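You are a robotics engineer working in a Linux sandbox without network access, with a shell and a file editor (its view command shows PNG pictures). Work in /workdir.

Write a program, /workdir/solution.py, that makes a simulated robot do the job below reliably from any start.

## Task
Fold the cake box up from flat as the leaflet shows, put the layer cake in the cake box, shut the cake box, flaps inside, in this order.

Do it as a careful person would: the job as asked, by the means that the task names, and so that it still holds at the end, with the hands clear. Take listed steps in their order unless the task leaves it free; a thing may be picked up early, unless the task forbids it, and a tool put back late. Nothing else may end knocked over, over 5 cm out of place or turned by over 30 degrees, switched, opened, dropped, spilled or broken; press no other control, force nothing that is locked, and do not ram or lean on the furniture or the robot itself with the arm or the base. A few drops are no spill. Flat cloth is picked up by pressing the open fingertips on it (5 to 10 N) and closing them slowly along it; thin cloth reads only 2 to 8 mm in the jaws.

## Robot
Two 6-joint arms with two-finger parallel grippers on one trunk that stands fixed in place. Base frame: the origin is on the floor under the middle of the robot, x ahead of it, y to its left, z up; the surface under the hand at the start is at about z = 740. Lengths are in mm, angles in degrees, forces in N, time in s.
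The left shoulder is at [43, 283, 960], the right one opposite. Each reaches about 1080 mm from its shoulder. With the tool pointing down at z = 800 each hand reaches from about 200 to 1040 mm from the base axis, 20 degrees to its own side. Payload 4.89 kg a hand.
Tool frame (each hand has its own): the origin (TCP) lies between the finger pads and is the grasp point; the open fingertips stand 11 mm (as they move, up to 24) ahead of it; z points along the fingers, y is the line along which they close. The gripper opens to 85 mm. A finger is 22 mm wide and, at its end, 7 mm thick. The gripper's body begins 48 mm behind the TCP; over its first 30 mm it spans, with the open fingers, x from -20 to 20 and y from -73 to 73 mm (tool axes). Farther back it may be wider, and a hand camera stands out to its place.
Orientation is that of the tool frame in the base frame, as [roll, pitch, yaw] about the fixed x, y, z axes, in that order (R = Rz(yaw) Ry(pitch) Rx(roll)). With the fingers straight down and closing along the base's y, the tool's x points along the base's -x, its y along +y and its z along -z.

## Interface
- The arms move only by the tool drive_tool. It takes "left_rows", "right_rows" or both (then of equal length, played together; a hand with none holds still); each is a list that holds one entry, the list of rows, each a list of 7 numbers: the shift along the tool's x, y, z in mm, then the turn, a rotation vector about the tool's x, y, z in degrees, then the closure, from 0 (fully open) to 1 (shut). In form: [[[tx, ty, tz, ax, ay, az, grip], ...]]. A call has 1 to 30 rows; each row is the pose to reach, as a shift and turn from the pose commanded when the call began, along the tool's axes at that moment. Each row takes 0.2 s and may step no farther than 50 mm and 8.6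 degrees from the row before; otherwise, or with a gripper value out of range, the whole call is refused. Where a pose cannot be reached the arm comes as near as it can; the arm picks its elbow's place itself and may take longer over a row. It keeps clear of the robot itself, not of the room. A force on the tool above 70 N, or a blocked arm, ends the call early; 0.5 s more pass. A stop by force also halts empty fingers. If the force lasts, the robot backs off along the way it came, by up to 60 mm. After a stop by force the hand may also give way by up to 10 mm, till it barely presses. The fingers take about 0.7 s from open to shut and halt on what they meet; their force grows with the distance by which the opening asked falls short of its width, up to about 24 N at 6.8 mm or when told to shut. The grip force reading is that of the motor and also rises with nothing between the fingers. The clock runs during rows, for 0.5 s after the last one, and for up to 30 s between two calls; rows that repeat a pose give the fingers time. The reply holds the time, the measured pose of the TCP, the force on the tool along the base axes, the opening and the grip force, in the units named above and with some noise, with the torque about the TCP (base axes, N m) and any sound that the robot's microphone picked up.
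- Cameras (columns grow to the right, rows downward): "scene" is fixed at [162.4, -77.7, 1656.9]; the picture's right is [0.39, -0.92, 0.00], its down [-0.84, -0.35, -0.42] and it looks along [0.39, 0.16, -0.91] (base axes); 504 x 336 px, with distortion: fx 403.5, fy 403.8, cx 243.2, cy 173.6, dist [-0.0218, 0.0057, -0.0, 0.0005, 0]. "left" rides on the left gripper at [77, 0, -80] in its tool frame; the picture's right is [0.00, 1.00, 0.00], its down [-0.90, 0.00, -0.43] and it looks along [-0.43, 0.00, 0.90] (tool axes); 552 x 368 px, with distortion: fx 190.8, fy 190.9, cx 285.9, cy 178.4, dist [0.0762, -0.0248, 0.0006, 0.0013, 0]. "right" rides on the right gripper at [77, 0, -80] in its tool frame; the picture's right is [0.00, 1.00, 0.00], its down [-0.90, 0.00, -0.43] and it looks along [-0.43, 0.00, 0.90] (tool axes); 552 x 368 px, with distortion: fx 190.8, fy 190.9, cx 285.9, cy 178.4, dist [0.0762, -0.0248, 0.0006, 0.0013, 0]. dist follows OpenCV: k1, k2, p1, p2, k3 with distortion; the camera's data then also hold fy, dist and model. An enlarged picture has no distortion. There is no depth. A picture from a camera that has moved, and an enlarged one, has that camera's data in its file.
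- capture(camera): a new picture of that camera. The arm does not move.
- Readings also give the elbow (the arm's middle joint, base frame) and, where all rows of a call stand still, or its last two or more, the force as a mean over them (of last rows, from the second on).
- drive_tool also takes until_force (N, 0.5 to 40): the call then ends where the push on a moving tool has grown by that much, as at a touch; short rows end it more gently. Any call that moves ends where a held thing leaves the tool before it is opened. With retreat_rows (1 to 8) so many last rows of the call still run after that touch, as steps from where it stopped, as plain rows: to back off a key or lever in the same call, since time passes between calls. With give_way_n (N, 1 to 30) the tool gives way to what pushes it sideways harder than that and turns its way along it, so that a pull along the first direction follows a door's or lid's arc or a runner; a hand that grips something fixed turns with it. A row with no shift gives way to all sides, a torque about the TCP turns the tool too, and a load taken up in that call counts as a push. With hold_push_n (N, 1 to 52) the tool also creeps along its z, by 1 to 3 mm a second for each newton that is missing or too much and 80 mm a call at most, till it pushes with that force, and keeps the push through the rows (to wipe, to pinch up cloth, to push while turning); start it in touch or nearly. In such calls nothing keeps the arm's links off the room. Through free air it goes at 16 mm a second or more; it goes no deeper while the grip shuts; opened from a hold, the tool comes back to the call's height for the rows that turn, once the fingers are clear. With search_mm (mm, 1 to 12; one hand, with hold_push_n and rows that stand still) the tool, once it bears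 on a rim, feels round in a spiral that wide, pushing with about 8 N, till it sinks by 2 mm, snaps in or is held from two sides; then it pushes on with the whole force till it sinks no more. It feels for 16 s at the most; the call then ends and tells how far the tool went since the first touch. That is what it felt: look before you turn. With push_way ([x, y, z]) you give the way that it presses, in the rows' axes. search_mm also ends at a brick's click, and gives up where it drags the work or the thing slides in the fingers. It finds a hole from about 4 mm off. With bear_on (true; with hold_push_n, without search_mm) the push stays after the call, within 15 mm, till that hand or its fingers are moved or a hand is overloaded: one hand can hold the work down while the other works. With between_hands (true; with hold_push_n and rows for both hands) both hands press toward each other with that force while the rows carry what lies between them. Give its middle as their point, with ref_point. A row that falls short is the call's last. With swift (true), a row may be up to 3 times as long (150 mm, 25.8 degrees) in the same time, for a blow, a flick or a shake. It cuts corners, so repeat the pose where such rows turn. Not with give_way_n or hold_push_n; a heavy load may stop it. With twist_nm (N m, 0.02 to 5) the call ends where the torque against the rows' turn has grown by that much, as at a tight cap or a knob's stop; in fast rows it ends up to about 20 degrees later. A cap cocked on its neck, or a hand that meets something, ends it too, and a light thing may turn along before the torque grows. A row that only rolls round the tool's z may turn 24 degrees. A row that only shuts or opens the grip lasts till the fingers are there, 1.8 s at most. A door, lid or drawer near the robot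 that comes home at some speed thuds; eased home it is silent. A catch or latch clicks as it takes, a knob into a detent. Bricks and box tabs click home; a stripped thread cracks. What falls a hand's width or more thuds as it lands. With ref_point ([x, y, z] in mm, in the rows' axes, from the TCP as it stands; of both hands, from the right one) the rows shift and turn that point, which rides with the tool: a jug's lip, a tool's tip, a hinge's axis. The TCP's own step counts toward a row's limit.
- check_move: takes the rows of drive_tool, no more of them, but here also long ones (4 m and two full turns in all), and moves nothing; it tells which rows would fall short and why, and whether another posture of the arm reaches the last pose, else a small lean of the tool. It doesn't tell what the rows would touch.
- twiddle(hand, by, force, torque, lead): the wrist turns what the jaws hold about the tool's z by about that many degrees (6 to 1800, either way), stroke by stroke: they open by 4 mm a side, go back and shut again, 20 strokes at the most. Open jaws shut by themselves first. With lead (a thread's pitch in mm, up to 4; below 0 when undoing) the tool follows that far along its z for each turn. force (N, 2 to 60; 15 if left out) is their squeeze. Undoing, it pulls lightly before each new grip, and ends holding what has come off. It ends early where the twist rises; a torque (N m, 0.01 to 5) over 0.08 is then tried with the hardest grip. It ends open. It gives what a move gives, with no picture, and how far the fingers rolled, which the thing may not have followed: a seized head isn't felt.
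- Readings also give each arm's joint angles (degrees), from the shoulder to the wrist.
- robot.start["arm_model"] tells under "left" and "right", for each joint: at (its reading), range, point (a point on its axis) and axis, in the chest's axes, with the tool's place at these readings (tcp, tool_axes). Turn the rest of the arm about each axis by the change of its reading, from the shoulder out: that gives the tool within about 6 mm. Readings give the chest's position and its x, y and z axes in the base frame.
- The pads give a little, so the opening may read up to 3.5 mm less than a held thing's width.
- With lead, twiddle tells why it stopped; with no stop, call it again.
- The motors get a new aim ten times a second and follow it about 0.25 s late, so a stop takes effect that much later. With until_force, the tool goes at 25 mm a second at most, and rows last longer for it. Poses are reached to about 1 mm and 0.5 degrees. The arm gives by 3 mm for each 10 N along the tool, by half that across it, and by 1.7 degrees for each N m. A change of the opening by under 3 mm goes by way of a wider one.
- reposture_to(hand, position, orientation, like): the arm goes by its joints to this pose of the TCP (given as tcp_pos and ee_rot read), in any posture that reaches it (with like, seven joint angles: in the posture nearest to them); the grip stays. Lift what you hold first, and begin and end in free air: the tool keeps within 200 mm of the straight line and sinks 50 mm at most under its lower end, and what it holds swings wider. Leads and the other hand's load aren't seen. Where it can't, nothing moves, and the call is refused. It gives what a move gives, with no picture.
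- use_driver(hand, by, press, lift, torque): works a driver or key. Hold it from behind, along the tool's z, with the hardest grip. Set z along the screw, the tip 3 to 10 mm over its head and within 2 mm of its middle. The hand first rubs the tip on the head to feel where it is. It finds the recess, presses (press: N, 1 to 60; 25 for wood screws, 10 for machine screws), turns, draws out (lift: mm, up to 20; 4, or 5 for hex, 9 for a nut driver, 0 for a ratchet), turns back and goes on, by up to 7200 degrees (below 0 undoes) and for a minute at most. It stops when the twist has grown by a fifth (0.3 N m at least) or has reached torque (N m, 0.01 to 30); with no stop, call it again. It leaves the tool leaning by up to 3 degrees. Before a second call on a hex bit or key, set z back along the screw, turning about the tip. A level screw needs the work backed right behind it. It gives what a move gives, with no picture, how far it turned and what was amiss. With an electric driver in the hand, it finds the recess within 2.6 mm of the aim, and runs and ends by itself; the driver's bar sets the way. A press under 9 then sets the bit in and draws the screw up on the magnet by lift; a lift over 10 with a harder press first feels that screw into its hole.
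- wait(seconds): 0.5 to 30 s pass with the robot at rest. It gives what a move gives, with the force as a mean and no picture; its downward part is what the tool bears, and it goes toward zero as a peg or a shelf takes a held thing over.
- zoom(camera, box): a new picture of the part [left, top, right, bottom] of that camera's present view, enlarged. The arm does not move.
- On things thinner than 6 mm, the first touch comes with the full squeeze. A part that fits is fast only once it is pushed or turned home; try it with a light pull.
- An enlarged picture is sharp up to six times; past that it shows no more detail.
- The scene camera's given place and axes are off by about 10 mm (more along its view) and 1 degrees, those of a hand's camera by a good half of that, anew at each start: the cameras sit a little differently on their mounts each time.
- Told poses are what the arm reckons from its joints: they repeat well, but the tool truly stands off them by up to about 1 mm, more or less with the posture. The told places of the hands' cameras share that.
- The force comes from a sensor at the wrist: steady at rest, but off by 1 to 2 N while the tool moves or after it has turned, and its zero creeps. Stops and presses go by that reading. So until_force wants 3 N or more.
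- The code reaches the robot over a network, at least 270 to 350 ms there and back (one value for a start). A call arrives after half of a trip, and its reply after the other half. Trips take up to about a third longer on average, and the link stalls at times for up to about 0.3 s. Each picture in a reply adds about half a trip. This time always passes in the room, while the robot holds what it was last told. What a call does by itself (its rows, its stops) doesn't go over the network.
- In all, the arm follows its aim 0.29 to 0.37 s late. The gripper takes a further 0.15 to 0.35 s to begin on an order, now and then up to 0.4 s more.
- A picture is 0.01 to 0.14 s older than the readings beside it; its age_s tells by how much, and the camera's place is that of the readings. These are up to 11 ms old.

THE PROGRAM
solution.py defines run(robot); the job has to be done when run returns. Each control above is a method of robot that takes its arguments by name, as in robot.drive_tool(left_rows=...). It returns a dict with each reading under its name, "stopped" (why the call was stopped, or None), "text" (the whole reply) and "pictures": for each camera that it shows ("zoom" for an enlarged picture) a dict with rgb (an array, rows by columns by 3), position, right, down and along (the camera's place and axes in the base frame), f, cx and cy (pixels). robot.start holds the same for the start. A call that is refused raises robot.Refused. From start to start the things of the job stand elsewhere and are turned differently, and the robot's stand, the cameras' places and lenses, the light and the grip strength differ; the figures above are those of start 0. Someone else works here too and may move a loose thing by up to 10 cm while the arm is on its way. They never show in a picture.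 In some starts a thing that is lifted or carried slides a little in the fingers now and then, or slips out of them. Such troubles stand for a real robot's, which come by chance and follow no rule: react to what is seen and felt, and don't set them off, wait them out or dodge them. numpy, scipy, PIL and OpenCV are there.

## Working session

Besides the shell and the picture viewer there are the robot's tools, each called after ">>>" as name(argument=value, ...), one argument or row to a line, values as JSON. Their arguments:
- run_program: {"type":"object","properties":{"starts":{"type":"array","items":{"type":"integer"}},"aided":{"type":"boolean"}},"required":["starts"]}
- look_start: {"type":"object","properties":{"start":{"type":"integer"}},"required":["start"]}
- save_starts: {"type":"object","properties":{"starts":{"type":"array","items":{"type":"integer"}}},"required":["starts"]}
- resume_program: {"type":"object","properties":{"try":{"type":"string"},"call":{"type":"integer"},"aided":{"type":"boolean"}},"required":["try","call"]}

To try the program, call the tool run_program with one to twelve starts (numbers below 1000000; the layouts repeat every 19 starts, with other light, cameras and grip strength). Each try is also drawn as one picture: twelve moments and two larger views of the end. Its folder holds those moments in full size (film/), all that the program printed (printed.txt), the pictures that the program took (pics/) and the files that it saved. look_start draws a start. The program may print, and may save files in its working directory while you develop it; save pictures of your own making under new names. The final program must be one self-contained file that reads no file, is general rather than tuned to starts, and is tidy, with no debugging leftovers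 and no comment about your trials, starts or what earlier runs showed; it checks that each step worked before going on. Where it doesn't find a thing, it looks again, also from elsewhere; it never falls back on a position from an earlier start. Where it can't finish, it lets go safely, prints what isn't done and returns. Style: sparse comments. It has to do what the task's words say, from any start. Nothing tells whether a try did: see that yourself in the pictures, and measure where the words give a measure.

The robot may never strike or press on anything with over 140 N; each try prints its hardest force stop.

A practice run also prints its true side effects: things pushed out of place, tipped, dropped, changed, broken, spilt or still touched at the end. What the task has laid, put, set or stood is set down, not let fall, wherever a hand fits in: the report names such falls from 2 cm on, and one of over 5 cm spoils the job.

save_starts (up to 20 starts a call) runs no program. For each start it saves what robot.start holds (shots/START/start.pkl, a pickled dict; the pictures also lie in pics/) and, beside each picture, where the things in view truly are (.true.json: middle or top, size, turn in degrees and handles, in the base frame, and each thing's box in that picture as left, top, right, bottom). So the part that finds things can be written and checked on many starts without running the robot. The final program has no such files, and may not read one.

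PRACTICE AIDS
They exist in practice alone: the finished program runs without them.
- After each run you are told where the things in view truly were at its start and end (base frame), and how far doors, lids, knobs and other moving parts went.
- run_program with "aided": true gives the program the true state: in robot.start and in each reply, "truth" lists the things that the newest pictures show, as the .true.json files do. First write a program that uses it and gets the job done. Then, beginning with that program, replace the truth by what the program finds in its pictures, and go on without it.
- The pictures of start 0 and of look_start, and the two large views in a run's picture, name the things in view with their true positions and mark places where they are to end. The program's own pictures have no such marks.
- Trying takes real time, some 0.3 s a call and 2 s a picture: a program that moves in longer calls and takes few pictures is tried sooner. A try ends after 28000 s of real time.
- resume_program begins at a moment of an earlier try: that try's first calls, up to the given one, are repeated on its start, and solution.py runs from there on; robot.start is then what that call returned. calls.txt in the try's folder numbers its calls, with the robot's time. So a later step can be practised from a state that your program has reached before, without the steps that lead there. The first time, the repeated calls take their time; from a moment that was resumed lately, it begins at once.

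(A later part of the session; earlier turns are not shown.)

```bash
cd /workdir; cat src/c_view.py src/f_room.py
```

```text
# ---- Seeing ----

class View:
    """A picture and its camera. seat: how the camera truly sits on its mount (shift, turn)."""

    def __init__(self, picture, camera, seat):
        self.pic, self.camera, self.seat = picture, camera, seat
        self.rgb = picture['rgb'].astype(np.float32)
        r, g, b = cv2.split(cv2.GaussianBlur(self.rgb, (0, 0), .7))
        self.red = (r + b - 2 * g) / (r + g + b + 20)
        self.warm = (r - b) / (r + g + b + 20)
        self.told = np.column_stack([picture[k] for k in ('right', 'down', 'along')])
        bright = np.maximum(r, g)
        dark = np.uint8((self.warm < .13) & (bright < 110) | (bright < 30))
        self.hidden = np.float32(cv2.dilate(cv2.morphologyEx(dark, cv2.MORPH_OPEN, np.ones((3, 3))), np.ones((5, 5))))
        wood = (self.warm > .15) & (self.red < .18) & (self.hidden == 0)
        self.wood_warm, self.wood_red = (np.median(self.warm[wood]), np.median(self.red[wood])) if wood.any() else (.22, .02)
        self.level = self.wood_red + .14
        self.card = np.float32(np.where(self.red > self.level, 1, -1) * (1 - self.hidden))

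    def eye(self):
        return self.pic['position'] + self.told @ self.seat[:3]

    def project(self, P):
        pic, seat = self.pic, self.seat
        d = ((P - pic['position']) @ self.told - seat[:3]) @ turn(seat[3:], 1)
        xy = d[..., :2] / np.maximum(d[..., 2:], 1)
        k1, k2, p1, p2, k3 = pic.get('dist', np.zeros(5))
        x, y = xy[..., 0], xy[..., 1]
        r2 = np.minimum(x * x + y * y, 3.3)
        gain = 1 + r2 * (k1 + r2 * (k2 + r2 * k3))
        u = x * gain + 2 * p1 * x * y + p2 * (r2 + 2 * x * x)
        v = y * gain + 2 * p2 * x * y + p1 * (r2 + 2 * y * y)
        uv = np.stack([pic['cx'] + pic['f'] * u, pic['cy'] + pic.get('fy', pic['f']) * v], -1)
        return np.where(d[..., 2:] > 1, np.clip(uv, -2000, 2000), -2000)

    @staticmethod
    def sample(image, uv):
        uv = np.asarray(uv, np.float32)
        values = cv2.remap(image, uv[..., 0], uv[..., 1], cv2.INTER_LINEAR, borderMode=cv2.BORDER_REPLICATE)
        values[~((uv >= 0) & (uv <= np.array(image.shape[1::-1]) - 1)).all(-1)] = np.nan
        return values

    def cover(self, polygons, scale=2):
        """A mask of what these polygons cover in the picture."""
        mask = np.zeros(np.array(self.red.shape) * scale, np.uint8)
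        for P in polygons:
            ring = np.linspace(P, np.roll(P, -1, 0), 4, endpoint=False).transpose(1, 0, 2).reshape(-1, 3)
            cv2.fillPoly(mask, [np.int32(np.round(((self.project(ring) + .5) * scale - .5) * 8))], 1, shift=3)
        return cv2.resize(mask.astype(np.float32), self.red.shape[::-1], interpolation=cv2.INTER_AREA)


class Grid:
    """A square of the table, seen from above."""

    def __init__(self, middle, half, cell):
        self.origin, self.cell = np.asarray(middle[:2], float) - half, cell
        steps = np.arange(int(2 * half / cell) + 1) * cell
        self.xy = self.origin + np.stack(np.meshgrid(steps, steps), -1)

    def show(self, view, image, z=TABLE):
        return view.sample(image, view.project(np.dstack([self.xy, np.full(self.xy.shape[:2], z)])))

    def cells(self, P):
        return (np.asarray(P)[..., :2] - self.origin) / self.cell

    def fill(self, polygons):
        mask = np.zeros(self.xy.shape[:2], np.uint8)
        for P in polygons:
            cv2.fillPoly(mask, [np.int32(np.round(self.cells(P) * 8))], 1, shift=3)
        return mask

    def read(self, image, P):
        col, row = np.moveaxis(np.clip(np.round(self.cells(P)), 0, len(image) - 1).astype(int), -1, 0)
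        return image[row, col]


def search(view, image, shape, middle, half, yaws, size):
    """The place near middle where shape(pose) best matches what is positive in image. Returns (score, place)."""
    cell = size / 65
    grid, patch = Grid(middle, half + size, cell), Grid(middle, size, cell)
    seen, eye, best = np.nan_to_num(grid.show(view, np.float32(image))), view.eye(), (-1, np.array([*middle[:2], 0]))
    for yaw in yaws:
        polygons = [eye + (P - eye) * (eye[2] - TABLE) / (eye[2] - P[:, 2:]) for P in shape(on_table(*middle[:2], yaw))]
        inside = patch.fill(polygons)
        around = cv2.dilate(inside, np.ones((9, 9))) - inside
        if not around.any():
            continue
        template = np.float32(inside / inside.sum() - around / around.sum()) / 2
        _, score, _, at = cv2.minMaxLoc(cv2.matchTemplate(seen, template, cv2.TM_CCORR))
        if score > best[0]:
            best = score, np.array([*(grid.xy[at[1], at[0]] + size), yaw])
    return best


def search_card(view, angles, middle, half, yaws=range(0, 360, 8)):
    return search(view, view.card, lambda B: card_shape(B, angles), middle, half, yaws, 260)


def rough_angles(views, place, angles, free):
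    """Tries the free creases through their range, one by one, and keeps what explains the red in the pictures best."""
    B, angles = on_table(*place), dict(angles)
    for name in list(free) * min(len(free), 2):
        def merit(a):
            shape = card_shape(B, {**angles, name: a})
            return sum((view.cover(shape, 1) * view.card).sum() for view in views) - 2 * abs(a - now)
        now = angles.get(name, 0)
        angles[name] = max([now, *range(-48 if name[0] == 'ear' else 0, 125 if name == 'lid' else 90, 11)], key=merit)
    return angles


def match_edges(view, poses, reach):
    """Where the picture shows the edge of the card near each point of the model's silhouette."""
    names = np.concatenate([[i] * len(EDGES[name][0]) for i, name in enumerate(PANELS)])
    flat = np.vstack([EDGES[name][0] for name in PANELS])
    P = np.vstack([apply(poses[name], EDGES[name][0]) for name in PANELS])
    Q = np.vstack([apply(poses[name], EDGES[name][0] + EDGES[name][1]) for name in PANELS])
    uv = view.project(P)
    along = view.project(Q) - uv
    length = np.linalg.norm(along, axis=1) + 1e-9
    normal = along[:, ::-1] * [1, -1] / length[:, None]
    scale = view.pic['f'] / ((P - view.eye()) @ view.told[:, 2])
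    line = lambda image, steps: view.sample(image, uv[:, None] + normal[:, None] * np.array(steps)[:, None])
    cover = view.cover([apply(poses[name], CORNERS[name]) for name in PANELS])
    normal *= np.where(np.diff(line(cover, [-2, 2]))[:, 0] > 0, -1, 1)[:, None]
    covered = line(cover, [-3, -1.5, 1.5, 3, 4.5])
    rim = (covered[:, :2].min(1) > .8) & (covered[:, 2:].max(1) < .2) & (length > .35 * scale)
    steps = np.arange(-reach - 3, reach + 3.1, .5)
    red = line(view.red, steps)
    rim &= line(view.hidden, [-3, 0, 3]).max(1) == 0
    inner, outer = (red[:, :-12] + red[:, 2:-10]) / 2, (red[:, 12:] + red[:, 10:-2]) / 2
    drop = np.where((inner > view.level) & (outer < view.level), inner - outer + red[:, 4:-8] - red[:, 8:-4], 0)
    drop = np.nan_to_num(drop) * (1 - .4 * np.abs(steps[6:-6]) / reach)
    best, rows = drop.argmax(1), np.arange(len(P))
    a, b = inner[rows, best], outer[rows, best]
    window = red[rows[:, None], best[:, None] + np.arange(2, 11)]
    share = np.clip((window - b[:, None]) / np.maximum(a - b, .01)[:, None], -.2, 1.2)
    offset = steps[best + 2] - .25 + .5 * share.sum(1)
    found = (drop[rows, best] > .15) & np.isfinite(offset)
    return dict(panel=names[rim], flat=flat[rim], normal=normal[rim], scale=scale[rim], found=found[rim],
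                at=(uv + normal * np.nan_to_num(offset)[:, None])[rim])


class Fit:
    """Fits the card's silhouette to pictures: its place, the free creases and, if asked, the cameras' seats."""

    def __init__(self, views, place, angles, free=(), calibrate=False, leeway=100, reaches=(12, 7, 4, 3, 2.5)):
        self.views, self.free, self.angles = views, list(free), angles
        self.cameras = sorted({view.camera for view in views}) if calibrate else []
        start = np.array([*place, 0, *[angles.get(name, 0) for name in free], *[0] * 6 * len(self.cameras)], float)
        spread = np.array([leeway, leeway, leeway / 2, .3, *[3.5] * len(free), *[8, 8, 8, 1, 1, 1] * len(self.cameras)])
        x = start
        for reach in reaches:
            self.set(x)
            self.matches = [match_edges(view, self.poses, reach) for view in views]

            def residuals(x):
                self.set(x)
                errors = np.concatenate([e[m['found']] for e, m in zip(self.errors(), self.matches)])
                soft = np.sign(errors) * np.sqrt(np.log1p((errors / (reach / 5)) ** 2)) * (reach / 5)
                return np.concatenate([soft, (x - start) / spread])
            x = least_squares(residuals, x, x_scale='jac', max_nfev=6).x
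        self.set(x)
        self.panel = np.concatenate([m['panel'] for m in self.matches])
        self.error = np.concatenate([np.where(m['found'], e / m['scale'], 99) for e, m in zip(self.errors(), self.matches)])
        self.share = (np.abs(self.error) < 2).sum() / max(len(self.error), 30)

    def set(self, x):
        self.place, self.bias = x[:3].copy(), x[3]
        self.angles = {**self.angles, **dict(zip(self.free, x[4:]))}
        self.seats = dict(zip(self.cameras, x[4 + len(self.free):].reshape(-1, 6).copy()))
        self.poses = folded(on_table(*self.place), self.angles)
        for view in self.views:
            view.seat = self.seats.get(view.camera, view.seat)

    def errors(self):
        T = np.array(list(self.poses.values()))
        for view, m in zip(self.views, self.matches):
            P = np.einsum('nij,nj->ni', T[m['panel'], :3, :3], m['flat']) + T[m['panel'], :3, 3]
            yield ((m['at'] - view.project(P)) * m['normal']).sum(1) - self.bias

    def agrees(self, name):
        """The share of this panel's visible rim that lies where the model has it; None if too little shows."""
        error = self.error[self.panel == list(PANELS).index(name)]
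        return np.mean(np.abs(error) < 2.5) if len(error) >= 5 else None


def block(T, length, width, bottom, top):
    """The top and the sides of a block."""
    ring = np.array([(1, 1), (-1, 1), (-1, -1), (1, -1)]) * [length / 2, width / 2]
    upper, lower = (apply(T, np.column_stack([ring, [z] * 4])) for z in (top, bottom))
    return [upper] + [np.array([upper[i - 1], upper[i], lower[i], lower[i - 1]]) for i in range(4)]


def search_cake(view, middle, half, bottom):
    """The cake is a deeper orange than the wood, and not as red as the card."""
    orange = np.clip((view.warm - view.wood_warm + view.red - view.wood_red - .05) / .06, -1, 1)
    image = np.where(view.red > view.level, -1, orange) * (1 - view.hidden)
    shape = lambda T: block(T, *CAKE[:2], bottom, bottom + CAKE[2])
    score, place = search(view, image, shape, middle, half, range(0, 180, 8), 130)
    return search(view, image, shape, place, 40, place[2] + np.arange(-9, 10, 3), 130)


def search_board(view, cake):
    """The board is paler and yellower than the table."""
    light = np.log(view.rgb.sum(2) + 20)
    pale = (light - cv2.GaussianBlur(light, (0, 0), 40)) - 4 * (view.red - view.wood_red)
    image = np.where(view.warm > .6 * view.wood_warm, np.clip(pale / .15, -1, 1), -1) * (1 - view.hidden)
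    image[view.cover(block(on_table(*cake), *CAKE[:2], BOARD[2], BOARD[2] + CAKE[2])) > 0] = .3
    return search(view, image, lambda T: block(T, *BOARD[:2], BOARD[2], BOARD[2])[:1], cake, 110, range(0, 180, 5), 160)


def fit_cake(view, place, top):
    """Fits the outline of the cake's top. Returns its place and the share of the outline that agrees."""
    flat, ways = edge_points(np.array([(1, 1), (-1, 1), (-1, -1), (1, -1)]) * [CAKE[0] / 2, CAKE[1] / 2], 3)
    outward = ways[:, [1, 0, 2]] * [1, -1, 0]
    start = np.array(place, float)
    colour = np.log(cv2.GaussianBlur(view.rgb, (0, 0), .8) + 12)
    colour = np.dstack([colour.mean(2), 5 * view.warm, 5 * view.red])
    seen = lambda x, P: view.project(apply(on_table(*x), P + top * UP))
    x, rows = start.copy(), np.arange(len(flat))
    for reach in (12, 8, 5, 4):
        steps = np.arange(-reach - 1.5, reach + 1.6, .5)
        line = seen(x, flat[:, None] + outward[:, None] * steps[:, None])
        along = view.sample(colour, line)
        change = np.nan_to_num(np.linalg.norm(along[:, 6:] - along[:, :-6], axis=2))
        peak = (change[:, 1:-1] >= np.maximum(change[:, :-2], change[:, 2:])) & (change[:, 1:-1] > np.maximum(.45 * change.max(1), .14)[:, None])
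        at = line[rows, peak.argmax(1) + 4]
        visible = view.sample(view.hidden, line)[:, :len(steps) // 2 + 4].max(1) == 0
        found = peak.any(1) & visible
        way = seen(x, flat + ways) - seen(x, flat)
        normal = way[:, ::-1] * [1, -1]
        normal /= np.abs((normal * (seen(x, flat + outward) - seen(x, flat))).sum(1))[:, None] + 1e-9
        error = lambda x: ((at - seen(x, flat)) * normal).sum(1)[found]
        x = least_squares(lambda x: np.concatenate([error(x), (x - start) / [30, 30, 15]]), x, loss='cauchy', f_scale=reach / 4).x
    return x, (np.abs(error(x)) < 2.2).sum() / max(visible.sum(), len(flat) / 2)


# ---- Planning where the box is worked on ----

MIDDLE = np.array([0, 39, 0])
HAND_BALLS = np.array([(0, 0, 15, 13), (0, 25, -35, 25), (0, -25, -35, 25), (-15, 0, -103, 40), (77, 0, -92, 30), (0, 0, -170, 50), (0, 0, -242, 65)], float)
LOCKED = {('side', 1): 89.4, ('side', -1): 89.4, ('ear', 1): 90, ('ear', -1): 90, 'front': 89.3, 'ridge': 92.5, 'inner': 86.7}


def outline(angles):
    """Points round the card as it stands."""
    poses = folded(np.eye(4), angles)
    points = np.vstack([apply(poses[name], np.vstack([CORNERS[name], EDGES[name][0][::8]])) for name in PANELS])
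    return points[np.hypot(*(points - MIDDLE).T[:2]) > 85]


# What each stage needs: the shape of the card, points that must lie over the table, points where an edge is caught, and key poses of the hands.
WALL_STAGE = (
    {}, [(-95, 40, 0), (95, 40, 0), (-90, -110, 0), (90, -110, 0), (-55, 92, 0), (55, 92, 0)],
    [(-136, 0, 0), (136, 0, 0), (15, -142, 0)],
    [(HAND[k], T) for k in (1, -1) for T in (end_finger(k, 91, 0)(50, 0), ear_finger(k, -55), ear_finger(k, 0), ear_finger(k, 145), holder(k, 50, 55, 50)(0)[0])]
    + [('left', front_finger(-96.5)(48, 0)), ('left', straddle(28, 75, 20, 22)[0]), ('right', ridge_finger(44)[0])])
LID_STAGE = (
    LOCKED, [(-95, -50, 0), (95, -50, 0), (-50, 132, 0), (50, 132, 0)],
    [(-125, 150, 0), (125, 150, 0), (-35, 220, 0), (-30, 187, 0)],
    [(HAND[k], T) for k in (1, -1) for T in (end_finger(k, 87.5, 150)(42, 0), holder(k, 35, 113, 30)(0)[0], lid_guide(k, 58, 86, 64, 44)[0])]
    + [('right', rear_finger(183.6, -35)(42, 0)), ('left', ridge_holder(55, -50, (0, -27), 5)(0)[0]), ('right', tool((0, 0, 6), 180, (0, 0, TIP)))])


def signed_distance(mask, cell):
    """How far each cell lies outside of the mask."""
    distance = lambda m: np.minimum(cv2.distanceTransform(np.uint8(m), cv2.DIST_L2, 5), 999)
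    return (np.maximum(distance(mask == 0) - .5, 0) - np.maximum(distance(mask != 0) - .5, 0)) * cell


class Room:
    """Maps of the table's edge, of what stands tall on the table, and of the low things: the board and the robot's shelf."""

    def __init__(self, views, place, board):
        grid = self.grid = Grid((650, 50), 700, 4)
        votes = 0
        for view in views:
            steep = np.linalg.norm(grid.xy - view.eye()[:2], axis=2) < 2.2 * (view.eye()[2] - TABLE)
            known = (grid.show(view, view.hidden) == 0) & steep
            wood = known & (grid.show(view, view.warm) > .6 * view.wood_warm)
            _, label = cv2.connectedComponents(cv2.morphologyEx(np.uint8(wood), cv2.MORPH_OPEN, np.ones((2, 2))))
            table = label == np.argmax(np.bincount(label[label > 0], minlength=2))
            votes = votes + np.where(table, 1, -.7 * known)
        free = cv2.morphologyEx(np.uint8(votes > 0), cv2.MORPH_OPEN, np.ones((3, 3))) | grid.fill(card_shape(on_table(*place), {}))
        hull = np.zeros_like(free)
        cv2.fillConvexPoly(hull, cv2.convexHull(cv2.findNonZero(cv2.morphologyEx(np.uint8(votes > 0), cv2.MORPH_OPEN, np.ones((25, 25))))), 1)
        tall = cv2.morphologyEx(hull & ~free & 1, cv2.MORPH_OPEN, cv2.getStructuringElement(cv2.MORPH_ELLIPSE, (7, 7)))
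        low = grid.fill(block(on_table(*board), *BOARD[:2], 0, 0)[:1]) | (grid.xy[..., 0] < 140)
        self.over_table = -signed_distance(hull, grid.cell)
        self.from_tall, self.from_low = signed_distance(tall, grid.cell), signed_distance(low, grid.cell)
        self.from_all = np.minimum(self.from_tall, self.from_low)

    def card_room(self, B, points):
        return self.grid.read(self.from_all, apply(B, points)).min(-1)

    def support(self, B, points):
        return self.grid.read(self.over_table, apply(B, points)).min(-1)

    def hand_room(self, T, low=True):
        """The gap between the hand and the things about. The tall one, the leaflet, leans away from its foot."""
        P, radius = apply(T, HAND_BALLS[:, :3]), HAND_BALLS[:, 3]
        height = P[..., 2] - TABLE
        gap = np.where(height - radius < 270, self.grid.read(self.from_tall, P) + .3 * height - radius, 99)
        if low:
            gap = np.minimum(gap, np.where(height - radius < 20, self.grid.read(self.from_low, P) - radius, 99))
        return gap.min(-1)

    def near_edge(self, B, points):
        """The card's edge cannot be caught where the table's edge runs close by it."""
        return 14 - np.abs(self.grid.read(self.over_table, apply(B, points))).min(-1)

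    def lack(self, B, stage):
        """By how many mm a place falls short of a stage's needs, and how awkward it is otherwise."""
        angles, must, catches, poses = stage
        reach = np.max([strain(hand, B @ T) for hand, T in poses], 0)
        gap = np.minimum(self.card_room(B, outline(angles)), np.min([self.hand_room(B @ T) for _, T in poses], 0))
        edge = self.near_edge(B, catches)
        awkward = .15 * np.maximum(reach + 80, 0) + np.maximum(18 - gap, 0) + np.maximum(edge + 6, 0) + 3 * (self.support(B, catches) < 0)
        return np.maximum.reduce([reach, 5 - gap, 3 - self.support(B, must), edge]), awkward

    def work_place(self, place, stages):
        """The best place for these stages, with the lid about toward the robot, and what it lacks."""
        seeds = np.array([[place[0], place[1], 85]])
        for span, counts in (((270, 330, 70), (19, 23, 15)), ((20, 20, 6), (5, 5, 4)), ((6, 6, 2), (5, 5, 3))):
            steps = np.array(list(product(*[np.linspace(-s, s, n) for s, n in zip(span, counts)])))
            x, y, yaw = tries = (seeds[:, None] + steps).reshape(-1, 3).T
            B = on_table(x, y, yaw)
            needs = np.array([self.lack(B, stage) for stage in stages])
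            passage = self.grid.read(self.from_all, np.linspace(apply(on_table(*place), MIDDLE), apply(B, [MIDDLE])[:, 0], 12))
            lack = np.maximum(needs[:, 0].max(0), np.minimum(passage[0] - 10, 95) - passage.min(0))
            cost = 6 * np.maximum(lack + 2, 0) + needs[:, 1].sum(0) + .3 * np.abs(yaw - 90) + .01 * np.hypot(x - place[0], y - place[1])
            seeds = tries.T[cost.argsort()[:60]]
        return seeds[0], lack[cost.argmin()]

    def slides(self, place, goal, angles, ends):
        """Ways to lead the box by a side wall: out to a free spot, round, and on to the goal, as far as one grip takes it. Best first."""
        begin, end = (apply(on_table(*p), MIDDLE)[:2] for p in (place, goal))
        spots = np.vstack([begin, end + np.stack(np.meshgrid(*[np.arange(-192, 193, 16)] * 2), -1).reshape(-1, 2)])[:, None]
        change, grips, plans = wrap(goal[2] - place[2]), list(product(ends, HANDS, (1, -1))), []
        for swing in (change, change - 360 * np.sign(change))[:1 + (abs(change) > 90)]:
            t, n = np.linspace(0, 1, 7)[:, None], int(abs(swing) / 12) + 1
            middles = np.concatenate([begin + (spots - begin) * t, np.repeat(spots, n, 1), (spots + (end - spots) * t)[:, 1:]], 1)
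            yaws = np.broadcast_to(place[2] + swing * np.r_[[0] * 7, np.arange(1, n + 1) / n, [1] * 6], middles.shape[:2])
            B = on_table(middles[..., 0] + MIDDLE[1] * sind(yaws), middles[..., 1] - MIDDLE[1] * cosd(yaws), yaws)
            tight = np.maximum(14 - self.card_room(B, outline(angles)), 0) + np.maximum(55 - self.support(B, [MIDDLE]), 0)
            to_go = .02 * np.linalg.norm(np.diff(middles, axis=1), axis=2) + np.abs(np.diff(yaws)) / 40
            poses = [B @ wall_grip(k, flip) for k, _, flip in grips]
            lacks = np.array([np.maximum(strain(hand, T), 3 - self.hand_room(T)) for (_, hand, _), T in zip(grips, poses)])
            cost = (tight ** 2).sum(1) / 20 + to_go.sum(1) + 10 * np.maximum(lacks.min(0).max(1), 0)
            for grip, lack in zip(grips, lacks):
                held = np.cumprod(lack <= 0, 1) > 0
                left = (to_go * ~held[:, 1:]).sum(1) / (to_go.sum(1) + 1e-6)
                total = cost + 6 * (left > 0) + 20 * left + 999 * (left > .85) + .1 * np.where(held, lack + 50, 0).max(1).clip(0)
                i = total.argmin()
                plans.append((total[i], *grip, B[i, held[i]]))
        return sorted(plans, key=first)

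    def first_folds(self, place, goal):
        """Ways to fold one side where the blank lies: (cost, end, folding hand, place along the side, swing of the holder)."""
        B, plans = on_table(*place), []
        for k in (1, -1):
            onward = self.slides(place, goal, {('side', k): 85}, [k])[0][0]
            for hand in HANDS:
                for y in (0, -22, 22):
                    for swing in (0, -30, 30, -55, 55):
                        finger, hold = end_finger(k, 91, y), holder(-k, 55, y, 56, swing)(0)[0]
                        poses = [(hand, B @ finger(50, 0)), (hand, B @ finger(-35, 12)), (OTHER[hand], B @ hold)]
                        lack = max(max(strain(h, T), 4 - self.hand_room(T)) for h, T in poses)
                        crossed = k * SIDE[hand] * -B[1, 0]
                        cost = onward + 10 * max(lack, 0) + .1 * max(lack + 50, 0) + 10 * crossed + 300 * max(crossed - .3, 0) + abs(y) / 5 + abs(swing) / 12
                        cost += 3 * max(self.near_edge(B, [(k * 136, y, 0)]), 0) + 50 * (self.support(B, [(-k * 55, y, 0)]) < 35)
                        plans.append((cost, k, hand, y, swing))
        return sorted(plans, key=first)
```

```bash
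cd /workdir; cat dev/dbg.py dev/r.py dev/off.py dev/build.sh dev/t3.py dev/fake.py; ls runs | tail -20
```

```text
# ======== development add-on ========
import pickle, time, traceback, os
np.set_printoptions(precision=1, suppress=True, linewidth=170)
_LOG = open('log.txt', 'w')
def log(*a): print(*a, file=_LOG, flush=True)
TRUE = {'right side': ('side', 1), 'left side': ('side', -1), 'right front ear': ('ear', 1), 'left front ear': ('ear', -1), 'front wall': 'front', 'wall top': 'ridge', 'inner wall': 'inner',
        'back wall': 'back', 'lid': 'lid', 'right lid wing': ('wing', 1), 'left lid wing': ('wing', -1), 'lid flap': 'flap'}
nm = lambda n: n if isinstance(n, str) else n[0][0] + '+-'[n[1] < 0]
v3 = lambda v: '[' + ' '.join(f'{x:.1f}' for x in v) + ']'


class Spy:
    def __init__(s, robot):
        s._r, s.n, s.t, s.things, s.start, s.Refused, s.hard = robot, 0, 0, {}, robot.start, robot.Refused, 0
        s.note(robot.start)

    def note(s, r):
        t = r.get('truth') or []
        if isinstance(t, dict): t = t.get('things', t)
        s.things.update({k['name'].replace('cake box ', ''): k for k in t})
        s.t = r.get('time_s', s.t)

    def __getattr__(s, name):
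        def call(**kw):
            r = getattr(s._r, name)(**kw)
            s.n += 1; s.note(r)
            if r.get('stopped') and 'held thing' not in r['stopped']: log(f'      #{s.n} stop:', r['stopped'][:110])
            for l in r.get('text', '').split('\n'):
                if any(w in l for w in ('click', 'thud', 'out of reach', 'fall short', 'crack')): log(f'      #{s.n} {name}:', l[:170])
            return r
        return call

    def place(s, name='cake box'):
        b = s.things.get(name)
        return b and np.array([*b['centre'][:2], b['yaw']])

    def angles(s):
        return {v: s.things[k]['now'] for k, v in TRUE.items() if k in s.things}

    def err(s, place, name='cake box'):
        t = s.place(name)
        if t is None: return ''
        d = turn(UP, -t[2]) @ [*(place - t)[:2], 0]
        return 'err' + v3([d[0], d[1], wrap(place[2] - t[2]) if name == 'cake box' else wrap(2 * (place[2] - t[2])) / 2])


def true_angles(spy, names=None):
    return ' '.join(f'{nm(n)}={a:.0f}' for n, a in spy.angles().items() if abs(a) >= .5 and (names is None or n in names))


def wrap_method(cls, name, after=None, before=None):
    plain = getattr(cls, name)
    def method(self, *a, **k):
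        if before: before(self, *a, **k)
        try:
            r = plain(self, *a, **k)
        except Failed as e:
            if name in ('glance', 'catch', 'look'): log(f'    {name} FAILED #{self.robot.n}', e, f'share {FITS[-1].share:.2f}', self.robot.err(FITS[-1].place), 'was', self.robot.err(self.place), true_angles(self.robot))
            raise
        if after: after(self, r, *a, **k)
        return r
    setattr(cls, name, method)


FITS, SHOTS = [], []
wrap_method(Fit, '__init__', after=lambda f, *a, **k: FITS.__setitem__(slice(None), [f]))
wrap_method(Eyes, 'see', after=lambda j, v, c: SHOTS.append(dict(n=j.robot.n, camera=c, pic={**v.pic, 'rgb': cv2.imencode('.png', v.pic['rgb'])[1]}, seat=v.seat, place=j.place, angles=dict(j.angles), things=dict(j.robot.things), doing=getattr(j, 'doing', ''))))
STATE = ('seats', 'place', 'angles', 'locked', 'cake', 'lack')
def after_look(j, r, *a, **k):
    spy = j.robot; T = spy.angles()
    log(f'  look #{spy.n} t{spy.t:.0f} {v3(j.place)} {spy.err(j.place)} sh{FITS[-1].share:.2f}', ' '.join(f"{nm(n)}={j.angles[n]:.0f}" + (f"/{T[n]:.0f}" if n in T else '') for n in j.angles if not (j.locked and n in LOCKED and abs(T.get(n, 90) - j.angles[n]) < 6)))
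    pickle.dump({k: getattr(j, k, 0) for k in STATE}, open(f'state_{spy.n}.pkl', 'wb'))
def after_survey(j, r):
    log(f'survey #{j.robot.n} t{j.robot.t:.0f} {v3(j.place)} {j.robot.err(j.place)} sh{FITS[-1].share:.2f} cake {v3(j.cake)} {j.robot.err(j.cake, "layer cake")}')
    pickle.dump(j.room.__dict__ | {'grid': None}, open('room.pkl', 'wb'))
    pickle.dump({k: getattr(j, k, 0) for k in STATE}, open(f'state_{j.robot.n}.pkl', 'wb'))
wrap_method(Eyes, 'look', after_look)
wrap_method(Eyes, 'survey', after_survey)
wrap_method(Eyes, 'glance', lambda j, r, *h, **k: log(f"    glance {''.join(x[0] for x in h)} {j.robot.err(j.place)} sh{FITS[-1].share:.2f} n{len(FITS[-1].error)}"))
wrap_method(Job, 'catch', lambda j, r, hand, f, reach: log(f'    catch edge {r[0] - reach:.1f} d {r[1] - reach:.1f} z {r[2]:.1f} f{v3(j.push(hand))}'))
wrap_method(Job, 'sight_cake', lambda j, r: log(f'    cake {v3(j.cake)} {j.robot.err(j.cake, "layer cake")}'))
wrap_method(Job, 'cake_is_in', lambda j, r: log(f'    cake in {r} {j.robot.err(j.cake, "layer cake")}', v3(apply(np.linalg.inv(j.B), [*j.cake[:2], TABLE]))))
wrap_method(Job, 'guide', lambda j, r, way, step: log(f"    guide {way[-1]} l{v3(j.push('left'))} r{v3(j.push('right'))} {j.robot.err(j.place)}", true_angles(j.robot, ('back', 'lid', 'flap', *WINGS))))
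wrap_method(Job, 'best_place', lambda j, r, st: log(f'    goal {v3(r[0])} lack {r[1]:.0f}'))
for _n in ('fold_side', 'slide', 'fold_ear', 'hook_inner', 'raise_front', 'lock_front', 'crease_wing', 'crease_flap', 'put_cake', 'crease_lid', 'tuck_lid', 'push_home'):
    wrap_method(Job, _n, before=lambda j, *a, _n=_n, **k: log(_n, [x for x in a if isinstance(x, (int, str))], f'#{j.robot.n}'))
_print = print
def print(*a, **k):
    _print(*a, **k)
    if 'file' not in k: _print('PRINT', *a, file=_LOG, flush=True)
_run = run
def run(robot):
    spy = Spy(robot)
    try:
        (resume if 'resume' in globals() else _run)(spy)
    except Exception:
        log(traceback.format_exc()); _print(traceback.format_exc()[-400:])
    finally:
        log(f'end #{spy.n} t{spy.t:.0f}', true_angles(spy))
        pickle.dump(SHOTS, open('shots.pkl', 'wb'))


def restored(spy, folder, n):
    j = Job(spy); spy.n = n
    j.__dict__.update(pickle.load(open(f'/workdir/runs/{folder}/state_{n}.pkl', 'rb')))
    j.room = Room.__new__(Room); j.room.__dict__.update(pickle.load(open(f'/workdir/runs/{folder}/room.pkl', 'rb'))); j.room.grid = Grid((650, 50), 700, 4)
    return j
def resume(spy):
    j = restored(spy, '045_start0', 54)
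    A = j.arms
    plain = A.bear
    def bear(hand, force):
        print('zero', A.zero[hand], 'z', A.place(hand)[2, 3], A.state[hand + '_joint angles'])
        try: plain(hand, force)
        finally: print('after', A.state[hand + '_force'], 'z', A.place(hand)[2, 3], A.state['text'][-300:])
    A.bear = bear
    try: j.take_up('left', ear_finger(1, -55), holder(-1, 50, 55, 50))
    except Failed as e: print(e)
    r = spy.wait(seconds=2); print(r['right_force'], r['right_tcp_pos'])
"""offline helpers"""
import os, sys, pickle, time
os.makedirs('/tmp/fake', exist_ok=True); os.chdir('/tmp/fake')
import glob
exec(''.join(open(f).read() for f in sorted(glob.glob('/workdir/src/*.py'))))
_d = open('/workdir/dev/dbg.py').read()
exec(_d[_d.index('TRUE ='):_d.index('class Spy')])
np.set_printoptions(precision=1, suppress=True, linewidth=170)
def shots(folder):
    S = pickle.load(open(f'/workdir/runs/{folder}/shots.pkl', 'rb'))
    for s in S:
        s['pic']['rgb'] = cv2.imdecode(s['pic']['rgb'], 1)
        b = s['things'].get('cake box'); s['tp'] = b and np.array([*b['centre'][:2], b['yaw']], float)
        s['ta'] = {v: s['things'][k]['now'] for k, v in TRUE.items() if k in s['things']}
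    return {s['n']: s for s in S}
view = lambda s, seat=None: View(s['pic'], s['camera'], s['seat'] if seat is None else seat)
def err(p, t):
    d = turn(UP, -t[2]) @ [*(p - t)[:2], 0]; return np.array([d[0], d[1], wrap(p[2] - t[2])])
def overlay(v, place, angles, size=500, extra=(), plain=False):
    shape = card_shape(on_table(*place), angles); uv = v.project(np.vstack(shape)); lo, hi = np.maximum(uv.min(0), 0), np.minimum(uv.max(0), v.red.shape[::-1])
    c, w = (lo + hi) / 2, (hi - lo).max() / 2 + 12; k = size / (2 * w)
    M = np.array([[k, 0, (w - c[0]) * k], [0, k, (w - c[1]) * k]]); im = cv2.warpAffine(np.ascontiguousarray(v.pic['rgb'][:, :, ::-1]), M, (size, size), flags=cv2.INTER_CUBIC)
    for P in ([] if plain else list(shape) + list(extra)):
        ring = np.linspace(P, np.roll(P, -1, 0), 4, endpoint=False).transpose(1, 0, 2).reshape(-1, 3)
        cv2.polylines(im, [np.int32((v.project(ring) * k + M[:, 2]) * 8)], True, (0, 255, 0), 1, cv2.LINE_AA, 3)
    return im
def sheet(ims, cols):
    ims = list(ims); ims += [ims[0] * 0] * (-len(ims) % cols)
    cv2.imwrite('/workdir/pics/m.png', np.vstack([np.hstack(ims[i:i + cols]) for i in range(0, len(ims), cols)]))
def room_of(folder):
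    r = Room.__new__(Room); r.__dict__.update(pickle.load(open(f'/workdir/runs/{folder}/room.pkl', 'rb'))); r.grid = Grid((650, 50), 700, 4); return r
#!/bin/bash
# build.sh [extra dev files]: src/*.py plus add-ons -> solution.py
cd /workdir; cat src/*.py > solution.py; for f in "$@"; do cat dev/$f >> solution.py; done; python3 -m py_compile solution.py; python3 -m pyflakes solution.py 2>/dev/null | head
exec(open('/workdir/dev/off.py').read())
np.set_printoptions(precision=0)
ims=[]
for s in [int(a) for a in sys.argv[1:]] or (19,20,21,22,23,24,25,26,27,28,32,34):
    d=pickle.load(open(f'/workdir/runs/043_start{s}/data.pkl','rb'))
    T={k['name']:k for v in d['views'] for k in v['truth']}
    tp=lambda n:np.array([*T[n]['centre'][:2],T[n]['yaw']],float)
    V=[View(v['pic'],v['hand'],np.zeros(6)) for v in d['views']]
    f=Fit(V,tp('cake box')+[4,-3,2],{},calibrate=True)
    t=time.time()
    room=Room(V,f.place,tp('cake board'))
    goal,lack=room.work_place(f.place,[WALL_STAGE,LID_STAGE]); l1=lack
    if lack>0: goal,lack=room.work_place(f.place,[WALL_STAGE])
    ff=room.first_folds(f.place,goal)[0]; ang={('side',ff[1]):85}; p=f.place; path=[]; txt=''
    for i in range(4):
        sl=room.slides(p,goal,ang,[ff[1]])[0]
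        if not len(sl[4]): break
        path+=list(sl[4]); p=planar(path[-1]); txt+=f' {sl[0]:.0f}{sl[2][0]}'
        if np.abs(wrap(p-goal)).max()<2: break
    g2=room.work_place(goal,[LID_STAGE]) if l1>0 else ''
    print(s,'goal',goal,f'{l1:.0f} {lack:.0f} fold {ff[0]:.0f}',ff[1:],'slide',txt,f"minclr {room.card_room(np.array(path[3:]),outline(ang)).min():.0f} {time.time()-t:.1f}s",g2)
    im=np.zeros(room.from_low.shape+(3,),'u1'); im[room.over_table>0]=(90,130,170); im[room.from_tall<0]=255; im[room.from_low<0]=(0,200,200)
    for B,col in [(b,(90,90,90)) for b in path[::3]]+[(on_table(*f.place),(0,0,255)),(on_table(*goal),(0,255,0))]:
        m=room.grid.fill(card_shape(B,ang)); cv2.drawContours(im,cv2.findContours(m,0,1)[0],-1,col)
    cv2.polylines(im,[np.int32(room.grid.cells((np.array(path)@wall_grip(ff[1],1))[:,:2,3]))],False,(255,0,0))
    im=np.ascontiguousarray(im.transpose(1,0,2)[::-1,::-1][50:310,20:320]); cv2.putText(im,str(s),(3,18),0,.6,(255,255,0),2); ims.append(im)
sheet(ims,4)
"""An ideal robot that shows whatever the job expects: only for catching slips in the code."""
import os, sys, pickle, time
os.makedirs('/tmp/fake', exist_ok=True); os.chdir('/tmp/fake')
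exec(open('/workdir/solution.py').read())
d = pickle.load(open(f'/workdir/runs/043_start{sys.argv[1]}/data.pkl', 'rb'))
T0 = {k['name']: k for v in d['views'] for k in v['truth']}
tp = lambda n: np.array([*T0[n]['centre'][:2], T0[n]['yaw']], float)
JOB = []
class Fake:
    class Refused(Exception): pass
    def __init__(s):
        s.start = d['start']; s.T = {h: pose(Rotation.from_euler('xyz', s.start[h + '_ee_rot'], degrees=True).as_matrix(), s.start[h + '_tcp_pos']) for h in HANDS}
        s.w = dict.fromkeys(HANDS, 85); s.t = 0; s.cake = tp('layer cake'); s.z = 12
    def reply(s):
        r = dict(stopped=None, text='', time_s=s.t)
        for h in HANDS: r.update({h + '_tcp_pos': s.T[h][:3, 3], h + '_ee_rot': Rotation.from_matrix(s.T[h][:3, :3]).as_euler('xyz', degrees=True), h + '_force': np.zeros(3), h + '_grip_width': s.w[h]})
        return r
    def check_move(s, **k): return dict(text='')
    def drive_tool(s, **k):
        for h in HANDS:
            if h + '_rows' in k:
                rows = np.array(k[h + '_rows'][0]); n = len(rows); assert n <= 30
                P = [np.eye(4)] + [pose(turn(r[3:6], 1), r[:3]) for r in rows]
                for A, B in zip(P, P[1:]): assert np.linalg.norm((A - B)[:3, 3]) <= 50 and np.linalg.norm(rotvec(A, B)) <= 8.6
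                s.T[h] = s.T[h] @ P[-1]; s.w[h] = 85 * (1 - rows[-1, 6])
                worst = max(strain(h, s.T[h] @ np.linalg.inv(P[-1]) @ Q) for Q in P)
                if worst > 0: log(f'      strain {h} {worst:.0f}')
                if h == 'right' and abs(s.w[h] - 49) < .1: s.cake, s.z = planar(s.T[h]), s.T[h][2, 3] - TABLE - 5 - tips(52)
        s.t += n * .2 + .85
        return s.reply()
    def capture(s, camera):
        pic = dict(d['start']['pictures'][camera]); T = s.T.get(camera); s.t += .5
        if T is not None:
            pic.update(position=apply(T, [77, 0, -80]), right=T[:3, :3] @ [0, 1, 0], down=T[:3, :3] @ [-.903, 0, -.4297], along=T[:3, :3] @ [-.4297, 0, .903])
        im = np.zeros(pic['rgb'].shape, np.float32) + (170, 125, 85); pic['rgb'] = np.uint8(im); v = View(pic, camera, np.zeros(6)); j = JOB[0]
        place = j.place if j.angles else tp('cake box')
        for shape, col in ((block(on_table(*tp('cake board')), 200, 130, 0, 12), (205, 175, 115)), (card_shape(on_table(*place), j.angles), (170, 55, 50)), (block(on_table(*s.cake), 140, 52, s.z, s.z + 30), (140, 85, 40)), (block(on_table(*s.cake), 140, 52, s.z, s.z + 30)[:1], (175, 108, 52)))[:2 if j.angle("lid") > 80 else 4]:
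            m = v.cover(shape)[..., None]; im = im * (1 - m) + m * np.array(col)
        pic['rgb'] = np.uint8(im)
        return dict(pictures={camera: pic}, text='')
wrap_method(Eyes, '__init__', lambda j, *a: JOB.append(j))
Job.push = lambda s, h: np.array([0, 0, 1.5]) + 7 * np.r_[np.sign(np.round((np.linalg.inv(s.B) @ s.arms.aim[h])[:2, 3] / [150, 100])), 0]
Job.catch = lambda s, h, f, r: (r, r - 3, -1)
Arms.bear = lambda *a: None
t = time.time(); run(Fake()); print(open('log.txt').read(), time.time() - t)
043_start23
043_start24
043_start25
043_start26
043_start27
043_start28
043_start32
043_start34
044_start9
045_start0
045_start13
045_start18
045_start7
046_start0
047_start0
047_start1
047_start13
047_start15
047_start18
047_start9
```

```bash
cd /workdir; grep -v glance runs/047_start0/log.txt | cut -c1-210 | sed -n '1,200p' | awk '/crease_wing/{f=1} f' | head -90
```

```text
crease_wing [1] #137
    catch edge -0.3 d -2.2 z -0.8 f[7.5 1.4 2.7]
  look #151 t270 [500.7 134.0 105.8] err[0.1 0.3 -0.2] sh1.00 w+=48/44
crease_wing [-1] #151
    catch edge -0.3 d -2.2 z -0.4 f[-8.0 -1.7 3.1]
  look #165 t291 [500.4 134.4 105.7] err[-0.4 0.8 -0.3] sh0.99 w+=47/44 w-=48/44
crease_flap [] #165
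    catch edge -0.3 d -2.2 z -0.5 f[-1.2 7.9 5.6]
  look #179 t317 [501.5 135.9 106.3] err[0.1 0.5 0.3] sh0.99 w+=47/44 w-=48/44 flap=2/0
crease_flap [] #179
    catch edge -1.9 d -4.6 z -0.3 f[-2.5 8.9 5.9]
  look #196 t347 [503.6 139.3 107.5] err[0.3 0.3 0.5] sh0.99 w+=47/44 w-=48/44 flap=44/44
    cake in False err[-1.0 -0.4 -0.8] [-258.0 89.3 0.0]
put_cake [] #196
    cake [499.0 -135.6 137.6] err[2.6 0.1 -0.4]
  look #212 t373 [503.7 139.2 107.4] err[0.3 0.3 0.4] sh0.98 w+=47/44 w-=48/44 flap=41/44
    cake in True err[-0.3 -0.3 1.0] [3.7 5.1 0.0]
crease_lid [] #212
    catch edge -0.9 d -3.4 z -0.5 f[-1.1 9.5 3.8]
  look #229 t406 [504.0 139.1 107.6] err[0.1 -0.0 -0.4] sh0.99 w+=37/36 w-=37/36 flap=39/57 back=40/35 lid=33/38
tuck_lid [] #229
    guide (56, 44, 64, 69, 0.6) l[-0.8 -0.1 -0.6] r[-0.5 0.6 0.3] err[0.1 -0.0 -0.4] back=50 lid=53 w+=36 w-=36 flap=56
    guide (56, 44, 64, 44) l[2.7 0.1 0.2] r[-2.2 -1.0 1.0] err[-0.9 0.3 -0.4] back=50 lid=53 w+=92 w-=87 flap=56
    guide (60, 92, 62, 44) l[2.0 -0.6 1.0] r[-1.4 0.3 2.9] err[-0.6 1.2 -0.4] back=71 lid=78 w+=95 w-=87 flap=56
    guide (60, 92, 62, 57) l[-0.3 -1.3 0.4] r[-0.1 -0.2 1.9] err[0.4 0.9 -0.4] back=71 lid=79 w+=87 w-=87 flap=56
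    guide (58, 116, 32, 58) l[0.9 -1.8 1.4] r[-0.0 -1.4 2.9] err[0.4 0.9 -0.4] back=36 lid=124 w+=87 w-=87 flap=56
    guide (58, 116, 32, 58, 1, -15) l[0.1 -0.3 -0.9] r[-0.5 -0.8 1.4] err[0.4 0.9 -0.4] back=36 lid=124 w+=87 w-=87 flap=56
  look #239 t430 [504.9 138.5 108.0] err[-0.4 0.3 0.0] sh0.97 w+=90/87 w-=90/87 flap=70/56 back=36/36 lid=124/124
tuck_lid [] #239
    guide (56, 44, 64, 69, 0.6) l[-0.6 -0.0 -0.3] r[0.5 0.5 0.6] err[-0.4 0.3 0.0] back=36 lid=124 w+=87 w-=87 flap=56
    guide (56, 44, 64, 44) l[0.8 -1.4 -0.4] r[-0.2 -0.6 1.2] err[-0.4 0.3 0.0] back=36 lid=124 w+=87 w-=87 flap=56
    guide (60, 92, 62, 44) l[0.1 -1.4 0.4] r[-1.2 0.2 1.0] err[-0.4 0.3 0.0] back=36 lid=124 w+=87 w-=87 flap=56
    guide (60, 92, 62, 57) l[-1.2 -1.3 -0.9] r[-0.3 -0.1 1.2] err[-0.4 0.3 0.0] back=36 lid=124 w+=87 w-=87 flap=56
    guide (58, 116, 32, 58) l[0.3 -1.4 0.9] r[-0.5 -0.5 2.6] err[-0.4 0.3 0.0] back=36 lid=125 w+=87 w-=87 flap=56
    guide (58, 116, 32, 58, 1, -15) l[0.3 -1.8 0.0] r[0.0 -0.2 1.1] err[-0.4 0.3 0.0] back=36 lid=125 w+=87 w-=87 flap=56
  look #249 t454 [505.0 138.5 108.0] err[-0.5 0.2 -0.0] sh0.97 w+=90/87 w-=90/87 flap=70/56 back=36/36 lid=124/125
tuck_lid [] #249
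    guide (56, 44, 64, 69, 0.6) l[0.0 0.4 -0.7] r[-0.8 0.2 -0.3] err[-0.5 0.2 -0.0] back=36 lid=125 w+=87 w-=87 flap=56
    guide (56, 44, 64, 44) l[1.0 -0.9 0.0] r[-1.2 -1.0 0.8] err[-0.5 0.2 -0.0] back=36 lid=125 w+=87 w-=87 flap=56
    guide (60, 92, 62, 44) l[0.3 -0.3 -1.3] r[-0.8 -0.7 1.5] err[-0.5 0.2 -0.0] back=36 lid=125 w+=87 w-=87 flap=56
    guide (60, 92, 62, 57) l[-0.7 -0.6 -0.7] r[-0.7 -1.5 0.9] err[-0.5 0.2 -0.0] back=36 lid=125 w+=87 w-=87 flap=56
    guide (58, 116, 32, 58) l[0.1 -0.3 -0.7] r[-0.4 -0.6 1.8] err[-0.5 0.2 -0.0] back=36 lid=125 w+=87 w-=87 flap=56
    guide (58, 116, 32, 58, 1, -15) l[-0.4 -1.1 -0.2] r[-0.8 -0.6 0.8] err[-0.5 0.2 -0.0] back=36 lid=125 w+=87 w-=87 flap=56
  look #259 t477 [504.7 138.5 108.0] err[-0.4 0.4 -0.0] sh0.96 w+=90/87 w-=90/87 flap=70/56 back=36/36 lid=124/125
push_home [22] #259
  look #271 t499 [505.1 138.7 108.4] err[-0.3 0.0 0.4] sh0.99 w+=90/87 w-=90/87 flap=90/52 back=32/34 lid=67/125
push_home [22] #271
  look #283 t521 [505.1 138.7 108.1] err[-0.3 -0.0 0.1] sh0.99 w+=90/87 w-=90/87 flap=90/52 back=29/32 lid=79/125
push_home [22] #283
  look #295 t543 [504.9 138.6 108.2] err[-0.3 0.2 0.2] sh0.99 w+=90/87 w-=90/87 flap=90/52 back=29/32 lid=79/124
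push_home [22] #295
  look #307 t565 [505.0 138.6 108.2] err[-0.4 0.1 0.2] sh0.98 w+=90/87 w-=90/87 flap=90/52 back=31/32 lid=79/124
PRINT Not done: standing the back wall up and what comes after it (it did not work in four attempts).
end #307 t565 s+=89 s-=89 e+=90 e-=90 front=89 ridge=88 inner=91 back=32 lid=124 w+=87 w-=87 flap=52
```

```bash
cd /workdir; cat dev/e18b.py dev/e19.py dev/e20.py dev/e21.py | cut -c1-220
```

```text
def lid_point(b, l, t, s):
    a = 180 - b - l
    return 49.6 + 42 * cosd(b) - t * cosd(a) - s * sind(a), .8 + 42 * sind(b) + t * sind(a) - s * cosd(a)


def crease(J):
    robot, A = J.robot, J.A
    k = -1 if J.hand(-1) == 'left' else 1
    j = -k
    v = 1 if J.B[0, 1] < 0 else -1
    lid = lambda y, z: J.at([j * 30, y, z], [0, v, 0], (-11 * v, 0, 23.8))
    hold = lambda y, z: (J.at([k * 55, y, z], [0, v, 0], (5 * v, 0, 23.8), (0, -27)), 1)
    J.both(j, [(lid(100, 110), 1), lid(212, 70), lid(212, 8)], [J.raised(k, 200), hold(-50, 90), hold(-50, 49)])
    for h in HANDS: A.free(h)
    J.go(k, [A.cmd[J.hand(k)]] * 5, hold_push_n=22, bear_on=True, push_way=[float(q) for q in -A.cmd[J.hand(k)][2, :3]])
    J.tell('hold', k)
    J.go(j, [lid(192, 8)], step=10)
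    edge, d, z = J.catch(j, lambda d, z: lid(49.6 + d, z), 134.8)
    off = min(0, edge + .5 - 134.8)
    def arc(a):
        R = np.interp(a, [10, 45], [d - off, 133.8])
        return lid(49.6 + off + R * cosd(a) + np.interp(a, [45, 90], [0, .8]), R * sind(a) + .4 + z - np.interp(a, [60, 90], [0, 7]))
    for part in ((1, 2.5, 5, 9, 14, 20, 27, 34, 42, 50), (58, 66, 78, 90)):
        J.go(j, [arc(a) for a in part])
        J.tell(f'up {part[-1]}', j)
    over = lambda l: lid(*(np.array(lid_point(92, l, 83, -.8)) + [off, 0]))
    for part in ((8, 18, 28, 38, 48), (54, 59, 59)):
        J.go(j, [over(l) for l in part], step=12)
        J.tell('over', j)
    J.go(j, [over(44), over(28), over(0), arc(70), lid(160, 110)])
    J.go(k, [hold(-52, 62), hold(-60, 100)])
    J.snap('k1')


def shut(J):
    robot, A = J.robot, J.A
    J.B = box_frame(robot.capture(camera='scene'))
    k = -1 if J.hand(-1) == 'left' else 1
    v = 1 if J.B[0, 1] < 0 else -1
    W = 50
    def over(j, b, l, t=65, f=1, s=-.8, x=43.5):
        return J.at([j * x, *lid_point(b, l, t, s)], rot('z', -j * 28 * f) @ [0, v, 0], (-11 * v, -j * v * W / 2, reach(W)), (15 * f * j, 0))
    pair = lambda way, **kw: J.both(k, [(over(k, *p), closure(W)) for p in way], [(over(-k, *p), closure(W)) for p in way], **kw)
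    horn = lambda y, z: (J.at([k * 50, y, z], [0, v, 0], (11 * v, 0, 23.8)), 1)
    T = [over(j, 56, 44, 66, .6, -75, 69) for j in (k, -k)]
    J.both(k, [(shifted(T[0], J.B[:3, :3] @ [k * 70, -190, 0]), closure(W)), shifted(T[0], J.B[:3, :3] @ [k * 70, 0, 0]), T[0]], [(T[1], closure(W))])
    for h in HANDS: A.free(h)
    pair([(56, 44, 64, .6, -.8, 69)] * 2, step=15)
    tell(A, 'behind', J.B)
    pair([(56, 44, 64, .8, -.8, 60), (56, 44, 64, .95, -.8, 52)] + [(56, 44, 64, 1, -.8, 44)] * 2, step=8)
    tell(A, 'wings', J.B)
    for way in ([(62, 47), (68, 50)], [(74, 53), (79, 57)], [(83, 61), (86, 65)]):
        pair(way, step=8)
        tell(A, f'{way[-1]}', J.B)
    J.snap('g2')
    pair([(86, 65, 65, 1, -.8, 56)] * 2, step=4)
    tell(A, 'let wings go', J.B)

def run(robot):
    J = Job(robot); A = J.A
    for h in HANDS:
        A.zero[h] = np.zeros(3); A.resync(h)
    J.B = box_frame(robot.capture(camera='scene'))
    k = -1 if J.hand(-1) == 'left' else 1
    v = 1 if J.B[0, 1] < 0 else -1
    W = 50
    def over(j, b, l, t=65, f=1, s=-.8, x=58):
        return J.at([j * x, *lid_point(b, l, t, s)], rot('z', -j * 28 * f) @ [0, v, 0], (-11 * v, -j * v * W / 2, reach(W)), (15 * f * j, 0))
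    pair = lambda way, **kw: J.both(k, [(over(k, *p), closure(W)) for p in way], [(over(-k, *p), closure(W)) for p in way], **kw)
    for way in ([(70, 80, 55)], [(64, 92, 45)], [(60, 100, 36)], [(58, 108, 32)], [(58, 116, 32)], [(66, 111, 32), (76, 103, 32)], [(86, 94, 32), (92, 88, 32)], [(92, 88, 42)]):
        pair(way, step=6)
        tell(A, f'{way[-1]}', J.B)
    J.snap('h1')
    pair([(92, 88, 42, 1, -5)], step=2)
    tell(A, 'up5', J.B)
    pair([(92, 88, 42, 1, -15)], step=3)
    tell(A, 'up15', J.B)
    pair([(92, 88, 42, 1, -80)], step=10)
    tell(A, 'up80', J.B)
    robot.wait(seconds=5)
    J.snap('h2')

def run(robot):
    J = Job(robot); A = J.A
    for h in HANDS:
        A.free(h)
    J.B = box_frame(robot.capture(camera='scene'))
    k = -1 if J.hand(-1) == 'left' else 1
    j = -k
    v = 1 if J.B[0, 1] < 0 else -1
    back = lambda y, z: (J.at([j * 10, y, z], [0, v, 0], (-11 * v, 0, 23.8)), 1)
    hold = lambda y, z: (J.at([k * 40, y, z], [0, v, 0], (5 * v, 0, 23.8), (0, -27)), 1)
    J.both(j, [back(110, 110), back(90, 70), back(80, 28)], [J.raised(k, 200), hold(-50, 90), hold(-50, 49)])
    for h in HANDS: A.free(h)
    J.go(k, [A.cmd[J.hand(k)]] * 5, hold_push_n=22, bear_on=True, push_way=[float(q) for q in -A.cmd[J.hand(k)][2, :3]])
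    for y, z in ((66, 29), (60, 31), (55, 32), (52, 32), (50, 32), (48.5, 32), (47, 32), (45.5, 32)):
        J.go(j, [back(y, z)] * 2, step=4)
        tell(A, f'push {y}', J.B)
    J.snap('i1')
    J.go(j, [back(52, 32)] * 2, step=4)
    tell(A, f'off', J.B)
    J.go(j, [back(70, 32), back(90, 100)], step=15)
    J.go(k, [hold(-52, 62), hold(-60, 130)])
    tell(A, f'off', J.B)
    robot.wait(seconds=15)
    J.snap('i2')

def run(robot):
    J = Job(robot); A = J.A
    for h in HANDS:
        A.free(h)
    J.B = box_frame(robot.capture(camera='scene'))
    k = -1 if J.hand(-1) == 'left' else 1
    j = -k
    v = 1 if J.B[0, 1] < 0 else -1
    back = lambda y, z: (J.at([j * 10, y, z], [0, v, 0], (-11 * v, 0, 23.8)), 1)
    hold = lambda y, z: (J.at([k * 30, y, z], [0, v, 0], (0, 0, 23.8), (15 * k, 0)), 1)
    J.both(j, [back(70, 70), back(62, 32)], [hold(-42, 90), hold(-42, 56)])
    for h in HANDS: A.free(h)
    J.go(k, [hold(-42, 50), hold(-42, 46)], step=3)
    tell(A, 'pressed', J.B)
    J.go(k, [A.cmd[J.hand(k)]] * 5, hold_push_n=18, bear_on=True, push_way=[float(q) for q in -A.cmd[J.hand(k)][2, :3]])
    tell(A, 'held', J.B)
    for y, z in ((50, 32), (47, 32), (45, 32), (43, 32)):
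        J.go(j, [back(y, z)] * 2, step=4)
        tell(A, f'push {y}', J.B)
    J.snap('i1')
    J.go(j, [back(54, 32)] * 2, step=4)
    tell(A, f'off', J.B)
    J.go(j, [back(70, 32), back(90, 100)], step=15)
    J.go(k, [hold(-42, 62), hold(-60, 130)])
    tell(A, f'off', J.B)
    robot.wait(seconds=25)
    J.snap('i2')
```

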